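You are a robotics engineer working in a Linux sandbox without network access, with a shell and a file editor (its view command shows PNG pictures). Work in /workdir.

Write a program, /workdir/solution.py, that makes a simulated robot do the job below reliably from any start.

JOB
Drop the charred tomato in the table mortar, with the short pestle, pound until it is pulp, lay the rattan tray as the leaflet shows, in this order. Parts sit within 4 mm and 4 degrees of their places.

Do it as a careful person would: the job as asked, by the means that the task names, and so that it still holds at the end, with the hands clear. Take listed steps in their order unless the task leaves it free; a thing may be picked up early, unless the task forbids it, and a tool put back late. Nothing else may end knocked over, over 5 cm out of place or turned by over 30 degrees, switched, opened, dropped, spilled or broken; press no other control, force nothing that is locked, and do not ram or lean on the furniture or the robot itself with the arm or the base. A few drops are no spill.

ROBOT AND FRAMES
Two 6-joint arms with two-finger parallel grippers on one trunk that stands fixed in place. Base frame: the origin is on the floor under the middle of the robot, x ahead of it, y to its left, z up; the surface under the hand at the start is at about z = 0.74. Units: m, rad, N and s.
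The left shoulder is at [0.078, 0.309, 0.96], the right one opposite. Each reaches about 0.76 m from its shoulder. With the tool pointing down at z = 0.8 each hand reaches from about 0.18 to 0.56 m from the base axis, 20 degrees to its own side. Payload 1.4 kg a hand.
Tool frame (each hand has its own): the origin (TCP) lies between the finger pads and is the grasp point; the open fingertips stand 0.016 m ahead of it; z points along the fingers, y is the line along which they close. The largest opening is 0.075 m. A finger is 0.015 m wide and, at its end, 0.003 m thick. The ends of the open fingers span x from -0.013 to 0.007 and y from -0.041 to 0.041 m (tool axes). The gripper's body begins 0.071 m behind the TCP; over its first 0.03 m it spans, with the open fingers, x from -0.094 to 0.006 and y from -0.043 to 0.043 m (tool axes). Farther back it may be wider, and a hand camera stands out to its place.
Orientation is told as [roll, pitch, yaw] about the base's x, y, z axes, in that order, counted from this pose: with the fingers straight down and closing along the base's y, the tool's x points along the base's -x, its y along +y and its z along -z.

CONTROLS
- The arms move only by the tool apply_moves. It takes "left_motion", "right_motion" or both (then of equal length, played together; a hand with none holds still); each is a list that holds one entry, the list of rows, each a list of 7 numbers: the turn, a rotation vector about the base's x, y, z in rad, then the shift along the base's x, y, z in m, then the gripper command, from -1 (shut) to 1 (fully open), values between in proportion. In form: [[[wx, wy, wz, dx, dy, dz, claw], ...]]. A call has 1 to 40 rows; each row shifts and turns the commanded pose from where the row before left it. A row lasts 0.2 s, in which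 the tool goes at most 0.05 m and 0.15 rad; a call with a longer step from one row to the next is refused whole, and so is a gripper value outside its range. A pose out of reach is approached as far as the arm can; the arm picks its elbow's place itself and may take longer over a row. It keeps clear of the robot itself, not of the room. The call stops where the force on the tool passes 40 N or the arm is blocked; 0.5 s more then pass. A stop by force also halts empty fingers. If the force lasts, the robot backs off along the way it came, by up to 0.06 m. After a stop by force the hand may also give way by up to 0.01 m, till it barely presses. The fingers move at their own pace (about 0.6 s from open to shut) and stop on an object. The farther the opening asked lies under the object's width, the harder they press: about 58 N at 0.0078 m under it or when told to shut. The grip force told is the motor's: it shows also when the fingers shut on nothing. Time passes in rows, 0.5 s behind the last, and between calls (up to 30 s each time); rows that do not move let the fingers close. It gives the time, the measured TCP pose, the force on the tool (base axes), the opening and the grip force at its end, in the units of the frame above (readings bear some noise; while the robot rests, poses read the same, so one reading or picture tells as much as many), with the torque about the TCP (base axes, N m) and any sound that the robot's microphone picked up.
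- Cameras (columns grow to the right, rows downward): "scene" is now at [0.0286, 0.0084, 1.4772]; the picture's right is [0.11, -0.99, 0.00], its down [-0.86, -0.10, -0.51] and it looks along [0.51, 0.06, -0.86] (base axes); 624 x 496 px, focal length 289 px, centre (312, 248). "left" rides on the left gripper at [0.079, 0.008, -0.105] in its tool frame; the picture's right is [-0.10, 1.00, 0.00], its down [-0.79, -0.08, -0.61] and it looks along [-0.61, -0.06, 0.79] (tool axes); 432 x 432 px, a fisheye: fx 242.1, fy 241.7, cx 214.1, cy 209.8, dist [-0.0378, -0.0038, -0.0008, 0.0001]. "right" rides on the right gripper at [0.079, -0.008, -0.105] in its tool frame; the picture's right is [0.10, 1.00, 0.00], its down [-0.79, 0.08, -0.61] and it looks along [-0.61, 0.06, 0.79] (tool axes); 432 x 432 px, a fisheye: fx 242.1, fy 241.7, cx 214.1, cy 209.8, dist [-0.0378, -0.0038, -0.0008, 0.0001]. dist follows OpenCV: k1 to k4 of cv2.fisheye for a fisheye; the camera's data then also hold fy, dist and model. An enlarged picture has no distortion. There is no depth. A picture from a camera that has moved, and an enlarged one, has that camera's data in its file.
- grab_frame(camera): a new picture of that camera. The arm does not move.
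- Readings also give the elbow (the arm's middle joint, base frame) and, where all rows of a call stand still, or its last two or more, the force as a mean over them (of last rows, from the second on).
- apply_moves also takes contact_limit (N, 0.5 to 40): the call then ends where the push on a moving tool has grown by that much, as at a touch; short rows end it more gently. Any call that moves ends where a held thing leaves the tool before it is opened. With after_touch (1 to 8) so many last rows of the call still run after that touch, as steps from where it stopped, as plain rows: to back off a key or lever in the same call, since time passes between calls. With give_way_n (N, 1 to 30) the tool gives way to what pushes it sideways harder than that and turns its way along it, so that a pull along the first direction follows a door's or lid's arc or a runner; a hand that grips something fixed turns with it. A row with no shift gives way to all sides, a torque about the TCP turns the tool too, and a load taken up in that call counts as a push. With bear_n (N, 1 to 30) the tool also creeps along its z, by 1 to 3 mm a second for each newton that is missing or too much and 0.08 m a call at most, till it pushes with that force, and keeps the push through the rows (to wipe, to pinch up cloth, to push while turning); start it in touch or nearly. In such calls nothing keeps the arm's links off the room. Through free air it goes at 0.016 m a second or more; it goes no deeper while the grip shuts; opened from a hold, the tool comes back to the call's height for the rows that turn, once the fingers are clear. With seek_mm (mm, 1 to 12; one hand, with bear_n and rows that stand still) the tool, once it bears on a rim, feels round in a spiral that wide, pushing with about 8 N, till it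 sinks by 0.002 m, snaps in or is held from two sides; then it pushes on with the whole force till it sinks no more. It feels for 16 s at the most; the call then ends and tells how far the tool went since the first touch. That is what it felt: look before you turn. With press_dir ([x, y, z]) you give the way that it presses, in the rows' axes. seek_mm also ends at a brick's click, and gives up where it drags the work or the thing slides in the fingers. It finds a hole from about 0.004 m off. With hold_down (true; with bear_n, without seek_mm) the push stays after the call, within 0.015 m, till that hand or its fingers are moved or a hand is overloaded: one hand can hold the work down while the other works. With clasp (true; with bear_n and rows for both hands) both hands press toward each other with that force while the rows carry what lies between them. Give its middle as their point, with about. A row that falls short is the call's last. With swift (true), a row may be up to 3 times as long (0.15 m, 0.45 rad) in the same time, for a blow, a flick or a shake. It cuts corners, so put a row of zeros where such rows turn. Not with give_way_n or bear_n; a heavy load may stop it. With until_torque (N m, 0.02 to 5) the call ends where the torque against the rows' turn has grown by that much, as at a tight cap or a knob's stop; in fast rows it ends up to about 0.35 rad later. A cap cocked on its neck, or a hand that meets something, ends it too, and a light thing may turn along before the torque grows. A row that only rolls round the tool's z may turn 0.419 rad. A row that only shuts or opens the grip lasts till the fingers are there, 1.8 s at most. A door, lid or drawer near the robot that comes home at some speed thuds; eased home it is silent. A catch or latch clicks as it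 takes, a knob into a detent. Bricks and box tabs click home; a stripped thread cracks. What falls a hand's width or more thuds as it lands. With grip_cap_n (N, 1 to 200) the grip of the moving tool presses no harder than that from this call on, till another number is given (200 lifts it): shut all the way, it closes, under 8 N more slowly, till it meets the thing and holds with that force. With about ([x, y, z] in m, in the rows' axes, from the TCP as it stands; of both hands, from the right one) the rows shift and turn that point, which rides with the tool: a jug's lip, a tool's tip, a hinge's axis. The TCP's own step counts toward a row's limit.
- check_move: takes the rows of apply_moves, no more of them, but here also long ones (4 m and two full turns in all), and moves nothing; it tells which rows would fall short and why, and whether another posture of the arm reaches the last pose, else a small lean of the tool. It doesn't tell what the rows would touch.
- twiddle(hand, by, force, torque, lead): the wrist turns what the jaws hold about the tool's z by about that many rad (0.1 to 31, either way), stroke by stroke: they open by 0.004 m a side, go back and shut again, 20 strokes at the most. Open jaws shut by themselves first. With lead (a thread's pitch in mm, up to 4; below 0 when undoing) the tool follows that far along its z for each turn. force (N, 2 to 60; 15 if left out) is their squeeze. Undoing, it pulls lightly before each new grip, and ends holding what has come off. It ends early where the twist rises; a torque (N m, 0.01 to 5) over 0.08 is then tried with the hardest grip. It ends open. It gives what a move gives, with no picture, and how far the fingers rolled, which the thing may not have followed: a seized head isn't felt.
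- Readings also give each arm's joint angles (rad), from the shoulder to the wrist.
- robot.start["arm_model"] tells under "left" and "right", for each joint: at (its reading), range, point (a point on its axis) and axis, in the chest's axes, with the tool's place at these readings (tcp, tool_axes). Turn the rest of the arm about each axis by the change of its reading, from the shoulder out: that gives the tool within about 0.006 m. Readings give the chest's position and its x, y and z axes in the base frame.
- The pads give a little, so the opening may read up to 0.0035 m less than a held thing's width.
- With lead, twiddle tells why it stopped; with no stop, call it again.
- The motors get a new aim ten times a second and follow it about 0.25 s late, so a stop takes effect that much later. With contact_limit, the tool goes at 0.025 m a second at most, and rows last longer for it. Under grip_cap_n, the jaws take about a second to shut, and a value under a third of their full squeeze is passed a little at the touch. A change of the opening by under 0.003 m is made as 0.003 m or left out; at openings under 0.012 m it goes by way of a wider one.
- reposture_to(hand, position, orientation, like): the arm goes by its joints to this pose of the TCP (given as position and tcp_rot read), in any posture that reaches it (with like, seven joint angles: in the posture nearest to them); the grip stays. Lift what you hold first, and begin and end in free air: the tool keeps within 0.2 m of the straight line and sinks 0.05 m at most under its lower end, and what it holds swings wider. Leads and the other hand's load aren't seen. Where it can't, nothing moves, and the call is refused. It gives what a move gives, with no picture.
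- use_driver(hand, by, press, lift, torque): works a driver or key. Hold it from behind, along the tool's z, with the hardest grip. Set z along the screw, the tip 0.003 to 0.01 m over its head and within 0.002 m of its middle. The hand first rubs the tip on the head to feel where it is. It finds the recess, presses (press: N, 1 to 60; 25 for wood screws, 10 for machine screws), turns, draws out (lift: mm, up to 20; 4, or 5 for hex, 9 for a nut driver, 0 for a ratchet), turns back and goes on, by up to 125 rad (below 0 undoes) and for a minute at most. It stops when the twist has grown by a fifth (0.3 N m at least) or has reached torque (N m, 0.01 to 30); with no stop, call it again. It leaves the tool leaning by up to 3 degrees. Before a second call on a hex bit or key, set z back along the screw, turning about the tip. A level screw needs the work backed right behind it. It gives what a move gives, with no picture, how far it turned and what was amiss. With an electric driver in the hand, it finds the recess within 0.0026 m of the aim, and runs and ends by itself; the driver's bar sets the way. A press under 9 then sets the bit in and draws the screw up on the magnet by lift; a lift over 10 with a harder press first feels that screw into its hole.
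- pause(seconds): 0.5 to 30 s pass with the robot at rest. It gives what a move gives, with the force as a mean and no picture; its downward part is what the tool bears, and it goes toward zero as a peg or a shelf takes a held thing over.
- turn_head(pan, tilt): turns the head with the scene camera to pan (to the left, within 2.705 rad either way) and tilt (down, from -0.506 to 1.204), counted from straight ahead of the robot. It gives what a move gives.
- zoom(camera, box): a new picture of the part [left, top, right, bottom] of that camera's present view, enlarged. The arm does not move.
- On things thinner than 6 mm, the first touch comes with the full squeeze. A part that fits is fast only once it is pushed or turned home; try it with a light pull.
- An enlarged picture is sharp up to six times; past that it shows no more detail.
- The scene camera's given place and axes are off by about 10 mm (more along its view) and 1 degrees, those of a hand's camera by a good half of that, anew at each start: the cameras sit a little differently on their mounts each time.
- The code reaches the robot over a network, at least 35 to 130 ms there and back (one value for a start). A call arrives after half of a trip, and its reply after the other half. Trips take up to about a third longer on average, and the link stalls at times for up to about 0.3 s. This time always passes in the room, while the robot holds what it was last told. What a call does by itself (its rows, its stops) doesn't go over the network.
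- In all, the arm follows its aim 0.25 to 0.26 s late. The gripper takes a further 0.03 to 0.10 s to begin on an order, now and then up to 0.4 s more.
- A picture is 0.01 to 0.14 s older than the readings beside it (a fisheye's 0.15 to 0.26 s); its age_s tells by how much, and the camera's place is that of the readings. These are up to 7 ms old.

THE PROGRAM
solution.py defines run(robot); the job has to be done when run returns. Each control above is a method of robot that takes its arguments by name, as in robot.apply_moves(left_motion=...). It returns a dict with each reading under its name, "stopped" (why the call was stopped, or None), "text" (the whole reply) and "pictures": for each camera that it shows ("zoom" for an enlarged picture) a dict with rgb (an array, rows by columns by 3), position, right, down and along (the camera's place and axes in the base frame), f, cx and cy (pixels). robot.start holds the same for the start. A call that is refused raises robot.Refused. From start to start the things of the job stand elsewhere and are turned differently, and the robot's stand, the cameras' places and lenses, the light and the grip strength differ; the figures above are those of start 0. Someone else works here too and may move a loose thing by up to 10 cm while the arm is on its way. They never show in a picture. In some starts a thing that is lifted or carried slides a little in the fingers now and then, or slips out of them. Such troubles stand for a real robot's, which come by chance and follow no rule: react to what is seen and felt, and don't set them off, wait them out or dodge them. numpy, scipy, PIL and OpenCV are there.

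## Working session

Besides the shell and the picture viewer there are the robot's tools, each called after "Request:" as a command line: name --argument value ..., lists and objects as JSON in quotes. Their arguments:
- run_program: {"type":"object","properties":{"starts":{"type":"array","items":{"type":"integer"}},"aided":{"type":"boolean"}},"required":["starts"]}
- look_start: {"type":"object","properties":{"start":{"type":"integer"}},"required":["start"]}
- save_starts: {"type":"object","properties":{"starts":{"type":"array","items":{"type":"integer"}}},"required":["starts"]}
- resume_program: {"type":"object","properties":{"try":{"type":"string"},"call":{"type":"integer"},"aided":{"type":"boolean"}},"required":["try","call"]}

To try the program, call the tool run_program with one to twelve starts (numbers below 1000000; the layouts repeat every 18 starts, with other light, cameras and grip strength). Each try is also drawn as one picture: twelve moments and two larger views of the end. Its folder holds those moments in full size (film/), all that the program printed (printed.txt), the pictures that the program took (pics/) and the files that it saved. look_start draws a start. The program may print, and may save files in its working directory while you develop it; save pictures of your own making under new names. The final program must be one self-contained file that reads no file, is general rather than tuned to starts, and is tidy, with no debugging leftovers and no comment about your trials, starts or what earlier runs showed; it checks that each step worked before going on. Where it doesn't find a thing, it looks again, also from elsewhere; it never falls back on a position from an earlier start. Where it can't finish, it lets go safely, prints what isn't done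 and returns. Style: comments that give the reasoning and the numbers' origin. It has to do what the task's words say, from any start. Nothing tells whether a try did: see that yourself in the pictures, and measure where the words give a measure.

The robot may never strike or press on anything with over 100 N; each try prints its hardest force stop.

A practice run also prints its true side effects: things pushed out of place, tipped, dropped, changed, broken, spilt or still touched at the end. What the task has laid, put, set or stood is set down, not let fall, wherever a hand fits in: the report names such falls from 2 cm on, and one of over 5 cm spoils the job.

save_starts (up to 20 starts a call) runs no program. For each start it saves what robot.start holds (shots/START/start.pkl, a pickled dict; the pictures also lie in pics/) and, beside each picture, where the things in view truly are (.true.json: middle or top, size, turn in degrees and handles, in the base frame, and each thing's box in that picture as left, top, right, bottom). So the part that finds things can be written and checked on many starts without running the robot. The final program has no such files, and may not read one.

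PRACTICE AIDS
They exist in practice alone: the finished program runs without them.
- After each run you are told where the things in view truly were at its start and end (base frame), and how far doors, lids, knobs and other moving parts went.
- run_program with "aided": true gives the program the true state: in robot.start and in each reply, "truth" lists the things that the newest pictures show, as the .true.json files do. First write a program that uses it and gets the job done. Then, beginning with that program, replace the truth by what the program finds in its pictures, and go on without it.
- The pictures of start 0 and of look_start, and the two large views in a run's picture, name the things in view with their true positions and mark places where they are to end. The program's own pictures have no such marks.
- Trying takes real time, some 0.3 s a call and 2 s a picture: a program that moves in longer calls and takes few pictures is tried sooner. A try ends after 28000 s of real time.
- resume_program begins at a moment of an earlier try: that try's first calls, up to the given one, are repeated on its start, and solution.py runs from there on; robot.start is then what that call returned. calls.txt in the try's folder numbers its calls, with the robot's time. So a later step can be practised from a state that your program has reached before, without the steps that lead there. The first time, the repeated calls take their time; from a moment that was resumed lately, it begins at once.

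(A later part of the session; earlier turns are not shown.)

Request:
run_program --starts '[1,0,3]'

```text
start 1: the program ran to its end; ended at 147 s after 93 calls; force stops 3, the hardest at 40 N; side effects: none; picture: runs/008_start1/film.png
truly, at the start (base frame, m): charred tomato middle [0.507, -0.291, 0.761], turned -64.0 degrees; table mortar middle [0.363, -0.262, 0.786], turned -84.0 degrees; short pestle middle [0.488, -0.21, 0.815], turned -84.0 degrees; rattan tray middle [0.483, 0.04, 0.783], turned -90.0 degrees; rice basket middle [0.356, 0.338, 0.779], turned -81.0 degrees; sticky rice ball middle [0.348, -0.4, 0.767], turned -84.0 degrees; basket lid middle [0.338, 0.456, 0.771], turned -81.0 degrees; round aubergine middle [0.6, -0.372, 0.762], turned -84.0 degrees; rice basket middle [0.467, 0.355, 0.779], turned -81.0 degrees; sticky rice ball middle [0.433, -0.39, 0.767], turned -84.0 degrees; basket lid middle [0.448, 0.474, 0.771], turned -81.0 degrees; round aubergine middle [0.592, -0.297, 0.762], turned -84.0 degrees; rice basket middle [0.578, 0.372, 0.779], turned -81.0 degrees; sticky rice ball middle [0.517, -0.381, 0.767], turned -84.0 degrees; basket lid middle [0.559, 0.491, 0.771], turned -81.0 degrees; round aubergine middle [0.583, -0.223, 0.762], turned -84.0 degrees
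truly, at the end (base frame, m): table mortar middle [0.363, -0.262, 0.786], turned -84.0 degrees; short pestle middle [0.307, -0.049, 0.862], turned -51.0 degrees; rattan tray middle [0.483, 0.04, 0.783], turned -90.0 degrees; rice basket middle [0.356, 0.338, 0.779], turned -81.0 degrees; sticky rice ball middle [0.348, -0.4, 0.767], turned -84.0 degrees; basket lid middle [0.338, 0.456, 0.771], turned -81.0 degrees; round aubergine middle [0.6, -0.372, 0.762], turned -84.0 degrees; rice basket middle [0.467, 0.355, 0.779], turned -81.0 degrees; sticky rice ball middle [0.433, -0.39, 0.767], turned -84.0 degrees; basket lid middle [0.448, 0.474, 0.771], turned -81.0 degrees; round aubergine middle [0.592, -0.297, 0.762], turned -84.0 degrees; rice basket middle [0.578, 0.372, 0.779], turned -81.0 degrees; sticky rice ball middle [0.517, -0.381, 0.767], turned -84.0 degrees; basket lid middle [0.559, 0.491, 0.771], turned -81.0 degrees; round aubergine middle [0.583, -0.223, 0.762], turned -84.0 degrees; serving tray middle [0.463, -0.301, 0.762], turned -84.0 degrees
Looking again: the right arm was stopped: stopped in row 2 (right hand): the force on the tool passed its limit at 40 N (the readings are from after the stop); the commanded pose is now the measured one.
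Looking again: the right arm was stopped: stopped in row 2 (right hand): the force on the tool passed its limit at 40 N (the readings are from after the stop); the commanded pose is now the measured one.
Trying again: the right arm was stopped: stopped in row 2 (right hand): the force on the tool passed its limit at 40 N (the readings are from after the stop); the commanded pose is now the measured one.
rn r
                                    ^^^
AttributeError: 'NoneType' object has no attribute 'p'

start 0: the program ran to its end; ended at 354 s after 261 calls; force stops 2, the hardest at 40 N; side effects: none; picture: runs/008_start0/film.png
truly, at the start (base frame, m): charred tomato middle [0.548, -0.279, 0.761], turned -68.0 degrees; table mortar middle [0.406, -0.24, 0.786], turned -88.0 degrees; short pestle middle [0.535, -0.197, 0.815], turned -88.0 degrees; rattan tray middle [0.537, 0.037, 0.783], turned -91.0 degrees; rice basket middle [0.402, 0.325, 0.779], turned -91.0 degrees; sticky rice ball middle [0.381, -0.376, 0.767], turned -88.0 degrees; basket lid middle [0.404, 0.445, 0.771], turned -91.0 degrees; round aubergine middle [0.634, -0.367, 0.762], turned -88.0 degrees; rice basket middle [0.514, 0.324, 0.779], turned -91.0 degrees; sticky rice ball middle [0.466, -0.373, 0.767], turned -88.0 degrees; basket lid middle [0.516, 0.444, 0.771], turned -91.0 degrees; round aubergine middle [0.631, -0.292, 0.762], turned -88.0 degrees; rice basket middle [0.626, 0.322, 0.779], turned -91.0 degrees; sticky rice ball middle [0.551, -0.37, 0.767], turned -88.0 degrees; basket lid middle [0.628, 0.442, 0.771], turned -91.0 degrees; round aubergine middle [0.629, -0.217, 0.762], turned -88.0 degrees
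truly, at the end (base frame, m): table mortar middle [0.539, 0.038, 0.849], turned -62.0 degrees; short pestle middle [0.535, -0.196, 0.815], turned -87.0 degrees; rattan tray middle [0.537, 0.037, 0.783], turned -91.0 degrees; rice basket middle [0.402, 0.325, 0.779], turned -91.0 degrees; sticky rice ball middle [0.381, -0.375, 0.767], turned -88.0 degrees; basket lid middle [0.404, 0.445, 0.771], turned -91.0 degrees; round aubergine middle [0.634, -0.367, 0.762], turned -88.0 degrees; rice basket middle [0.514, 0.324, 0.779], turned -91.0 degrees; sticky rice ball middle [0.466, -0.372, 0.767], turned -88.0 degrees; basket lid middle [0.516, 0.444, 0.771], turned -91.0 degrees; round aubergine middle [0.419, 0.039, 0.825], turned -46.0 degrees; rice basket middle [0.626, 0.322, 0.779], turned -91.0 degrees; sticky rice ball middle [0.551, -0.369, 0.767], turned -88.0 degrees; basket lid middle [0.628, 0.442, 0.771], turned -91.0 degrees; round aubergine middle [0.629, -0.217, 0.762], turned -88.0 degrees; serving tray middle [0.503, -0.286, 0.762], turned -88.0 degrees
Looking again: the right arm was stopped: stopped in row 2 (right hand): the force on the tool passed its limit at 40 N (the readings are from after the stop); the commanded pose is now the measured one.
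Looking again: the right arm was stopped: stopped in row 2 (right hand): the force on the tool passed its limit at 40 N (the readings are from after the stop); the commanded pose is now the measured one.
Trying again: the fingers missed the aubergine.
pped in row 4 (left hand): the held thing left the tool; the commanded pose is now the measured one

start 3: the program ran to its end; ended at 887 s after 593 calls; force stops 1, the hardest at 40 N; side effects: pk aubergine1 on the floor; pk basket1 is still touched; picture: runs/008_start3/film.png
truly, at the start (base frame, m): charred tomato middle [0.456, -0.244, 0.761], turned -63.0 degrees; table mortar middle [0.311, -0.217, 0.786], turned -83.0 degrees; short pestle middle [0.435, -0.163, 0.815], turned -83.0 degrees; rattan tray middle [0.413, 0.092, 0.783], turned -93.0 degrees; rice basket middle [0.307, 0.434, 0.779], turned -96.0 degrees; sticky rice ball middle [0.299, -0.355, 0.767], turned -83.0 degrees; basket lid middle [0.32, 0.554, 0.771], turned -96.0 degrees; round aubergine middle [0.55, -0.322, 0.762], turned -83.0 degrees; rice basket middle [0.419, 0.422, 0.779], turned -96.0 degrees; sticky rice ball middle [0.383, -0.344, 0.767], turned -83.0 degrees; basket lid middle [0.432, 0.541, 0.771], turned -96.0 degrees; round aubergine middle [0.54, -0.248, 0.762], turned -83.0 degrees; rice basket middle [0.53, 0.41, 0.779], turned -96.0 degrees; sticky rice ball middle [0.468, -0.333, 0.767], turned -83.0 degrees; basket lid middle [0.543, 0.529, 0.771], turned -96.0 degrees; round aubergine middle [0.531, -0.173, 0.762], turned -83.0 degrees
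truly, at the end (base frame, m): table mortar middle [0.414, 0.09, 0.849], turned -47.0 degrees; short pestle middle [0.434, -0.165, 0.815], turned -80.0 degrees; rattan tray middle [0.412, 0.092, 0.783], turned -94.0 degrees; rice basket middle [0.349, -0.002, 0.842], turned -173.0 degrees; sticky rice ball middle [0.28, -0.36, 0.767], turned -78.0 degrees; basket lid middle [0.32, 0.554, 0.771], turned -96.0 degrees; round aubergine middle [0.478, 0.19, 0.825], turned 4.0 degrees; rice basket middle [0.327, -0.362, 0.809], turned -169.0 degrees; sticky rice ball middle [0.334, -0.361, 0.805], turned -72.0 degrees; basket lid middle [0.432, 0.541, 0.771], turned -96.0 degrees; round aubergine middle [-0.227, 0.266, 0.017], turned -155.0 degrees; rice basket middle [0.362, 0.191, 0.842], turned -123.0 degrees; sticky rice ball middle [0.543, -0.173, 0.767], turned -68.0 degrees; basket lid middle [0.543, 0.529, 0.771], turned -96.0 degrees; round aubergine middle [0.463, -0.013, 0.825], turned -69.0 degrees; serving tray middle [0.41, -0.255, 0.762], turned -83.0 degrees
Looking again: the right arm was stopped: stopped in row 2 (right hand): the force on the tool passed its limit at 40 N (the readings are from after the stop); the commanded pose is now the measured one.
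Trying again: the left arm was stopped: stopped in row 4 (left hand): the held thing left the tool; the commanded pose is now the measured one.
Trying again: no aubergine is to be seen.
Trying again: no aubergine is to be seen.
Trying again: no aubergine is to be seen.
Trying again: no aubergine is to be seen.
Not done: aubergine
Trying again: the rice ball is not where it was.
Trying again: the rice ball is not where it was.
answer
Refused: row 1 steps farther than a row can; nothing moved
```

```bash
cd /workdir; ls; ls dev dev/src runs; wc -l dev/src/*
```

```text
dev
pics
runs
shots
solution.py
start0
dev:
D.pkl
SC.pkl
a.png
all2.sh
arm.py
arm2.py
arm3.py
b.png
ba.py
ba2.py
build.py
col.py
dims.py
ed.py
fing.py
hand.pkl
kin.py
m0.png
m1.png
m2.png
mont.py
poses.pkl
poses2.pkl
ring.py
ring2.py
show.py
sol.py
src
survey.py
t1.py
t2.py
t2d.py
t3.py
tools.py
vis.py
weave.py
wrap.py
x1.py
x2.py
zero.py

dev/src:
00_head.py
10_kin.py
20_shapes.py
30_view.py
40_fit.py
50_table.py
60_gripper.py
70_arm.py
80_handling.py
90_job.py

runs:
002_start1
003_start1
004_start0
004_start14
004_start3
005_start1
006_start1
007_start1
008_start0
008_start1
008_start3
   23 dev/src/00_head.py
  119 dev/src/10_kin.py
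  190 dev/src/20_shapes.py
   84 dev/src/30_view.py
  219 dev/src/40_fit.py
  187 dev/src/50_table.py
   96 dev/src/60_gripper.py
  271 dev/src/70_arm.py
  216 dev/src/80_handling.py
  159 dev/src/90_job.py
 1564 total
```

```bash
cd /workdir/dev/src; cat 00_head* 10_kin* 20_shapes* 30_view*
```

```text
"""Pound the tomato in the mortar, then lay the rattan tray as the leaflet shows.

Every part is a solid of revolution of known size, so it is found by fitting its outline to
a picture.  The scene camera stands still and defines the frame in which the parts are kept.
The arms' readings are off by more than the 4 mm asked for, so each hand camera is located
against the tray's weave and the parts' outlines.  That calibrates the arm, and it guides the
last millimetres of every pick and every placing.  After each step the scene camera checks
the table again, and the next step is chosen from what it shows.

Lengths are in metres and angles in radians unless a table says millimetres.
"""
import cv2
import numpy as np
from scipy.optimize import least_squares

MM = 0.001
UP = np.array([0.0, 0.0, 1.0])


class Setback(Exception):
    """A step went wrong in a way that another look and another attempt may mend."""


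# ---------------------------------------------------------------------------------------------
# Rotations and the arms' kinematics.  These work on stacks of poses as well as on single ones.
# ---------------------------------------------------------------------------------------------

def norm(v):
    return np.linalg.norm(v, axis=-1)


def unit(v):
    return v / np.maximum(norm(v)[..., None], 1e-12)


def rot(vector):
    return cv2.Rodrigues(np.array(vector, float))[0]


def rotvec(matrix):
    return cv2.Rodrigues(np.array(matrix, float))[0][:, 0]


def turn(axis, angle):
    """Rotation about the axis 'x', 'y' or 'z'."""
    k = "xyz".index(axis)
    i, j = (k + 1) % 3, (k + 2) % 3
    m = np.zeros(np.shape(angle) + (3, 3))
    m[..., k, k] = 1
    m[..., i, i] = m[..., j, j] = np.cos(angle)
    m[..., j, i] = np.sin(angle)
    m[..., i, j] = -np.sin(angle)
    return m


def apply(matrix, vector):
    return (matrix @ np.asarray(vector, float)[..., None])[..., 0]


def heading(angle):
    return apply(turn("z", angle), [1, 0, 0])


def lattice(*axes):
    """All combinations of the values, one to a row."""
    return np.stack(np.meshgrid(*axes, indexing="ij"), -1).reshape(-1, len(axes))


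# Links and joint ranges are those of the robot's arm_model.  The joints are counted here as
# yaw, shoulder, elbow, wrist pitch, wrist roll and spin.
SIDE = {"left": 1.0, "right": -1.0}
DOWN = np.diag([-1.0, 1.0, -1.0])
AXES = "zyyyxz"
LINKS = np.array([[0, 0, 0], [0.02, 0, 0], [0, 0, 0.264], [0.245, 0, 0.06], [0, 0, -0.074],
                  [0, 0, 0]])
WRIST = np.array([-0.044, 0, -0.1663])
UPPER_ARM, FOREARM = norm(LINKS[2]), norm(LINKS[3])
STRAIGHT_ELBOW = -np.arctan2(LINKS[3, 0], LINKS[3, 2])
# The elbow is kept 0.25 rad from straight, where the tool would stop following small steps.
JOINT_MIN = np.array([-2.58, -1.536, STRAIGHT_ELBOW + 0.25, -3.107, -1.536, -2.059])
JOINT_MAX = np.array([2.58, 2.059, 1.483, -0.035, 1.536, 2.059])


def shoulder(hand):
    return np.array([0.06, 0.3 * SIDE[hand], 0.96])


def tool_axes(azimuth, tilt, roll=0.0):
    """The tool leaning by tilt, fingertips toward azimuth; with no roll the jaws close level."""
    return turn("z", azimuth) @ turn("x", roll) @ turn("y", -tilt) @ DOWN


def forward(hand, q):
    """The tool's position and axes, and each joint's position and axis."""
    p, axes, points, lines = shoulder(hand) + 0 * q[..., :3], np.eye(3), [], []
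    for j, name in enumerate(AXES):
        p = p + apply(axes, LINKS[j])
        axes = axes @ turn(name, q[..., j])
        points.append(p)
        lines.append(axes[..., "xyz".index(name)])
    axes = axes @ DOWN
    return p - apply(axes, WRIST), axes, np.stack(points, -2), np.stack(lines, -2)


def inverse(hand, p, axes):
    """Joint angles with the elbow up.  Out of reach the elbow comes out straight."""
    w = p + apply(axes, WRIST) - shoulder(hand)
    yaw = np.arctan2(w[..., 1], w[..., 0])
    m = turn("z", -yaw) @ axes @ DOWN
    roll = -np.arcsin(np.clip(m[..., 1, 2], -1, 1))
    pitch = np.arctan2(m[..., 0, 2], m[..., 2, 2])
    spin = np.arctan2(m[..., 1, 0], m[..., 1, 1])
    out = norm(w[..., :2]) - LINKS[1, 0] - LINKS[4, 2] * np.sin(pitch)
    up = w[..., 2] - LINKS[4, 2] * np.cos(pitch)
    span = np.hypot(out, up)

    def corner(a, b, opposite):
        return np.arccos(np.clip((a * a + b * b - opposite ** 2) / (2 * a * b), -1, 1))

    lift = np.arctan2(out, up) - corner(UPPER_ARM, span, FOREARM)
    elbow = STRAIGHT_ELBOW + np.pi - corner(UPPER_ARM, FOREARM, span)
    return np.stack([yaw, lift, elbow, pitch - lift - elbow, roll, spin], -1)


def joint_room(q):
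    return np.minimum(q - JOINT_MIN, JOINT_MAX - q).min(-1)


def gravity_torque(hand, q):
    """Torque on the three pitch joints.  Rough link masses do: the give per N m is fitted."""
    p, axes, joints, lines = forward(hand, q)
    centres = [(joints[..., j, :] + joints[..., j + 1, :]) / 2 for j in (1, 2, 3)]
    centres.append(p + apply(axes, [-0.04, 0, -0.1]))
    weights = 9.8 * np.array([1.3, 0.9, 0.8, 0.7])
    outward = heading(q[..., 0])
    torque = np.zeros_like(q)
    for j in (1, 2, 3):
        for centre, weight in zip(centres[j - 1:], weights[j - 1:]):
            torque[..., j] += weight * ((centre - joints[..., j, :]) * outward).sum(-1)
    return torque


# ---------------------------------------------------------------------------------------------
# The parts
# ---------------------------------------------------------------------------------------------

class Shape:
    """A solid of revolution.

    profile: (radius, height) in mm, from the foot's middle outward, up and back to the axis.
    creases: corners of the profile that show as a line even where they are no silhouette.
    faint: corners that do not show, since the same material lies behind them.
    """
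    CELL, FIELD = 0.5 * MM, 0.09    # grain of the distance table, and its reach round the solid

    def __init__(self, profile, creases=(), faint=(), step=2.5 * MM):
        self.profile = v = np.array(profile, float) * MM
        self.radius, self.height = v.max(0)
        self.step = step
        self.sides = d = np.diff(v, axis=0)
        self.normals = unit(np.column_stack([d[:, 1], -d[:, 0]]))
        self.convex = np.r_[False, d[:-1, 0] * d[1:, 1] > d[:-1, 1] * d[1:, 0]]
        self.convex[list(faint)] = False
        self.creased = np.isin(np.arange(len(d)), creases)
        # An outline is made of arcs of the corners' circles and of lines along the sides.
        self.arcs = np.array([(i, a) for i in range(1, len(d)) for a in np.linspace(
            0, 2 * np.pi, max(8, int(2 * np.pi * v[i, 0] / step)), endpoint=False)])
        counts = np.maximum(1, norm(d) / step).astype(int)
        self.lines = np.array([(i, (k + 0.5) / n) for i, n in enumerate(counts)
                               for k in range(n) if self.normals[i, 0] > 1e-6])
        size = (np.array([self.height + 2 * self.FIELD, self.radius + self.FIELD]) / self.CELL)
        solid = np.zeros(size.astype(int), np.uint8)
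        cv2.fillPoly(solid, [np.round((v + [0, self.FIELD]) / self.CELL).astype(np.int32)], 1)
        self.table = self.CELL * (cv2.distanceTransform(1 - solid, cv2.DIST_L2, 5)
                                  - cv2.distanceTransform(solid, cv2.DIST_L2, 5))

    def outline(self, eye):
        """Points of the outline seen from eye, with their tangents and outward normals."""
        v, d, n = self.profile, self.sides, self.normals
        away = norm(eye[:2])
        i, angle = self.arcs[:, 0].astype(int), self.arcs[:, 1]
        below, above = (n[j, 0] * (away * np.cos(angle) - v[i, 0])
                        + n[j, 1] * (eye[2] - v[i, 1]) > 0 for j in (i - 1, i))
        shown = ((below != above) & self.convex[i]) | (below & above & self.creased[i])
        i, angle = i[shown], angle[shown]
        j, along = self.lines[:, 0].astype(int), self.lines[:, 1:]
        grazing = (v[j, 0] - n[j, 1] * (eye[2] - v[j, 1]) / n[j, 0]) / max(away, 1e-6)
        shown = np.tile(np.flatnonzero(abs(grazing) < 1), 2)
        j, along = j[shown], along[shown]
        sides = np.arccos(grazing[shown]) * np.repeat([1, -1], len(shown) // 2)
        spun = turn("z", np.r_[angle, sides] + np.arctan2(eye[1], eye[0]))
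        points = np.insert(np.vstack([v[i], v[j] + along * d[j]]), 1, 0, axis=1)
        normals = np.insert(np.vstack([n[i - 1] + n[i], n[j]]), 1, 0, axis=1)
        tangents = np.vstack([np.tile([0, 1, 0], (len(i), 1)), np.insert(d[j], 1, 0, axis=1)])
        return apply(spun, points), apply(spun, unit(tangents)), apply(spun, normals)

    def hit(self, eye, rays):
        """How far each ray goes till it meets one of the profile's cones; inf if it misses."""
        start = self.profile[:-1]
        rise = np.where(abs(self.sides[:, 1]) < 1e-5, 1e-5, self.sides[:, 1])
        slope = self.sides[:, 0] / rise
        radius, growth = start[:, 0] + slope * (eye[2] - start[:, 1]), rays[:, 2:] * slope
        a = (rays[:, :2] ** 2).sum(1)[:, None] - growth ** 2 + 1e-15
        b = (rays[:, :2] @ eye[:2])[:, None] - radius * growth
        square = b * b - a * (eye[:2] @ eye[:2] - radius ** 2)
        way = (np.sqrt(np.maximum(square, 0)) * [[[-1]], [[1]]] - b) / a
        along = (eye[2] + way * rays[:, 2:] - start[:, 1]) / rise
        met = (square > 0) & (along >= 0) & (along <= 1) & (way > 0)
        return np.where(met, way, np.inf).min((0, 2))

    def distance(self, points):
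        rows = ((points[..., 2] + self.FIELD) / self.CELL + 0.5).astype(int)
        columns = (np.hypot(points[..., 0], points[..., 1]) / self.CELL + 0.5).astype(int)
        return self.table[rows.clip(0, len(self.table) - 1),
                          columns.clip(0, self.table.shape[1] - 1)]

    def skin(self, count):
        """Points spread evenly over the surface, along a golden-angle spiral."""
        v = self.profile
        area = np.r_[0, np.cumsum(norm(self.sides) * (v[:-1, 0] + v[1:, 0]))]
        at = (np.arange(count) + 0.5) / count * area[-1]
        radius, height = (np.interp(at, area, v[:, k])[:, None] for k in (0, 1))
        return radius * heading(2.4 * np.arange(count)) + height * UP


def bun(radius, height, squareness):
    """The profile of a superellipsoid."""
    t = np.linspace(-np.pi / 2, np.pi / 2, 15)
    wide, high = abs(np.cos(t)) ** (2 / squareness), abs(np.sin(t)) ** (2 / squareness)
    return np.column_stack([radius * wide, height / 2 * (1 + np.sign(t) * high)])


# Profiles as measured from the parts' outlines in enlarged pictures.
SHAPES = {
    "tray": Shape([(0, 0), (80, 0), (80, 60), (167.6, 61), (167.7, 83.3), (164.3, 86),
                   (161.3, 86), (160, 68.5), (0, 68.5)], faint=(6,), step=6 * MM),
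    "mortar": Shape([(0, 0), (36.9, 0), (36.5, 10), (34, 14), (53.5, 75), (55.2, 77),
                     (55.2, 83), (48.5, 83), (31, 26.4), (20, 19), (0, 17)]),
    "pestle": Shape([(0, 0), (12, 3), (16.2, 12), (16.2, 30), (12.7, 71), (11, 135),
                     (8.3, 140), (0, 140)]),
    "cup": Shape([(0, 0), (26, 0), (25, 40.5), (20.3, 40.5), (20.3, 0.1), (0, 0.1)]),
    "basket": Shape([(0, 0), (37.2, 0), (38, 12), (37.5, 68), (34.4, 68), (34.6, 13),
                     (0, 13)], creases=(2, 5)),
    "lid": Shape([(0, 28), (40, 28), (40, 0), (42.7, 0), (42.7, 28.2), (42.9, 31), (7.9, 32.2),
                  (9.4, 48), (6.3, 52), (0, 52)], creases=(4, 6)),
    "rice ball": Shape(bun(27, 44, 3.1)),
    "aubergine": Shape(bun(18.9, 33.8, 2.25)),
    "tomato": Shape(bun(22.3, 32, 2.2)),
}
# Lowest and highest (log red/green, log green/blue) of each material, the camera's cast taken
# off: what most of its pixels have, widened a little for colour thrown on it by its neighbours.
HUES = {
    "tray": ((0.18, 0.3), (0.42, 0.62)),
    "mortar": ((0.2, 0.0), (1.0, 0.55)),
    "pestle": ((0.22, 0.28), (0.42, 0.56)),
    "cup": ((0.03, 0.28), (0.28, 0.56)),
    "basket": ((0.08, 0.28), (0.27, 0.62)),
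    "lid": ((0.08, 0.03), (0.7, 0.56)),
    "rice ball": ((-0.12, -0.02), (0.13, 0.24)),
    "aubergine": ((-0.38, 0.14), (-0.02, 0.75)),
    "tomato": ((0.62, 0.05), (1.6, 0.65)),
    "mat": ((-0.75, 0.13), (-0.34, 0.38)),
}
TABLE = 0.740           # as the task gives it; the scene camera's height is fitted to this
MAT_FLOOR = 5 * MM      # the green serving trays' floor over the table
TRAY_FLOOR = 68.5 * MM  # the rattan tray's floor over its foot
# What goes into or onto what, and the height of its foot over that vessel's foot.
SEATS = {"tomato": ("mortar", 18 * MM), "pestle": ("cup", 0.0), "mortar": ("tray", TRAY_FLOOR),
         "aubergine": ("tray", TRAY_FLOOR), "basket": ("tray", TRAY_FLOOR),
         "rice ball": ("basket", 13 * MM), "lid": ("basket", 40 * MM)}


class Thing:
    """A part, with the position of its foot's middle and its axes."""

    def __init__(self, kind, p, axes=np.eye(3)):
        self.kind, self.shape = kind, SHAPES[kind]
        self.p, self.axes = np.array(p, float), axes
        self.in_tool_frame = False

    @property
    def middle(self):
        return self.p + self.axes[:, 2] * self.shape.height / 2

    @property
    def hinge(self):
        """The point about which it is likeliest to turn: between the fingers if it is held."""
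        return np.zeros(3) if self.in_tool_frame else self.middle

    @property
    def size(self):
        """The radius of a ball round the middle that holds it all."""
        return np.hypot(self.shape.radius, self.shape.height / 2)

    @property
    def lean(self):
        return np.arccos(np.clip(self.axes[2, 2], -1, 1))

    def copy(self):
        return Thing(self.kind, self.p, self.axes)

    def outline(self, eye):
        points, tangents, normals = self.shape.outline((eye - self.p) @ self.axes)
        return self.p + points @ self.axes.T, tangents @ self.axes.T, normals @ self.axes.T

    def hit(self, eye, rays):
        way = np.full(len(rays), np.inf)
        to_middle = self.middle - eye
        near = to_middle @ to_middle - (rays @ to_middle) ** 2 < self.size ** 2
        if near.any():
            way[near] = self.shape.hit((eye - self.p) @ self.axes, rays[near] @ self.axes)
        return way

    def distance(self, points):
        return self.shape.distance((points - self.p) @ self.axes)


class Place:
    """Where a part's foot belongs: at an offset from the vessel that takes it, or from the base."""

    def __init__(self, vessel, offset):
        self.vessel, self.offset = vessel, offset

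    @property
    def p(self):
        return self.offset if self.vessel is None else self.vessel.p + self.vessel.axes @ self.offset


def first_hit(things, eye, rays):
    return np.min([np.full(len(rays), np.inf)] + [t.hit(eye, rays) for t in things], axis=0)


# ---------------------------------------------------------------------------------------------
# Pictures
# ---------------------------------------------------------------------------------------------

def tones(rgb):
    """Log brightness, log red/green and log green/blue: shade changes only the first."""
    level = np.log(cv2.GaussianBlur(rgb.astype(np.float32), (0, 0), 0.7) + 10)
    return np.dstack([level.mean(2), -np.diff(level, axis=2)])


def colour_cast(rgb):
    """A camera's cast.  Walls, floor, table and robot are grey, so it is the commonest hue."""
    hues = tones(rgb)[rgb.max(2) > 40][:, 1:]
    cast = np.median(hues, axis=0)
    for width in (0.2, 0.1, 0.05):
        cast = np.average(hues, axis=0, weights=(norm(hues - cast) < width) + 1e-9)
    return np.r_[0, cast].astype(np.float32)


def hue_gap(tone, kind):
    """How far the tones lie outside the material's hues."""
    low, high = np.float32(HUES[kind])
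    return norm(tone[..., 1:] - tone[..., 1:].clip(low, high))


def sample(image, pixels):
    """The image between its pixels.  OpenCV takes the places as a table of limited width."""
    flat = pixels.reshape(-1, 2).astype(np.float32)
    table = np.pad(flat, ((0, 512 - len(flat) % 512), (0, 0))).reshape(-1, 512, 2)
    values = cv2.remap(image, table, None, cv2.INTER_LINEAR, borderMode=cv2.BORDER_REPLICATE)
    channels = image.shape[2:]
    return values.reshape(-1, *channels)[:len(flat)].reshape(pixels.shape[:-1] + channels)


class View:
    """A picture with its camera's lens, position p and axes."""

    def __init__(self, picture, cast):
        self.rgb = picture["rgb"].astype(np.float32)
        self.tones = tones(self.rgb) - cast
        self.p = np.array(picture["position"], float)
        self.axes = rot(rotvec(np.column_stack([picture[k] for k in ("right", "down", "along")])))
        self.focal = np.array([picture["f"], picture.get("fy", picture["f"])])
        self.centre = np.array([picture["cx"], picture["cy"]]) - 0.5  # given from a pixel's edge
        self.fisheye = picture.get("dist")
        # The part of the picture that shows the room: no border, no black corners, no gripper.
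        self.open = np.zeros(self.rgb.shape[:2], np.uint8)
        self.open[5:-5, 5:-5] = 1
        if self.fisheye is not None:
            rows, columns = np.indices(self.open.shape)
            self.open[norm((np.dstack([columns, rows]) - self.centre) / self.focal) > 0.93] = 0

    def bend(self, angle):
        return angle * np.polyval([*self.fisheye[::-1], 1], angle * angle)

    def project(self, points):
        q = (points - self.p) @ self.axes
        if self.fisheye is None:
            return q[..., :2] / np.maximum(q[..., 2:], 1e-3) * self.focal + self.centre
        angle = np.minimum(np.arctan2(norm(q[..., :2]), q[..., 2]), 1.7)
        return unit(q[..., :2]) * self.bend(angle)[..., None] * self.focal + self.centre

    def rays(self, pixels):
        m = (pixels - self.centre) / self.focal
        if self.fisheye is not None:
            angle = bent = norm(m)
            for _ in range(6):
                angle = angle + bent - self.bend(angle)
            m = unit(m) * np.tan(np.clip(angle, 0, 1.5))[..., None]
        return unit(np.insert(m, 2, 1, axis=-1)) @ self.axes.T

    def on_level(self, pixels, z):
        rays = self.rays(pixels)
        return self.p + rays * (z - self.p[2]) / np.minimum(rays[..., 2:], -1e-3)

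    def shows(self, pixels):
        return sample(self.open, pixels) > 0

    def slopes(self, points):
        """How the pixels move with the points: one 2 x 3 matrix each."""
        shifted = self.project(points[:, None] + 1e-5 * np.eye(3))
        return (shifted - self.project(points)[:, None]).transpose(0, 2, 1) / 1e-5
```

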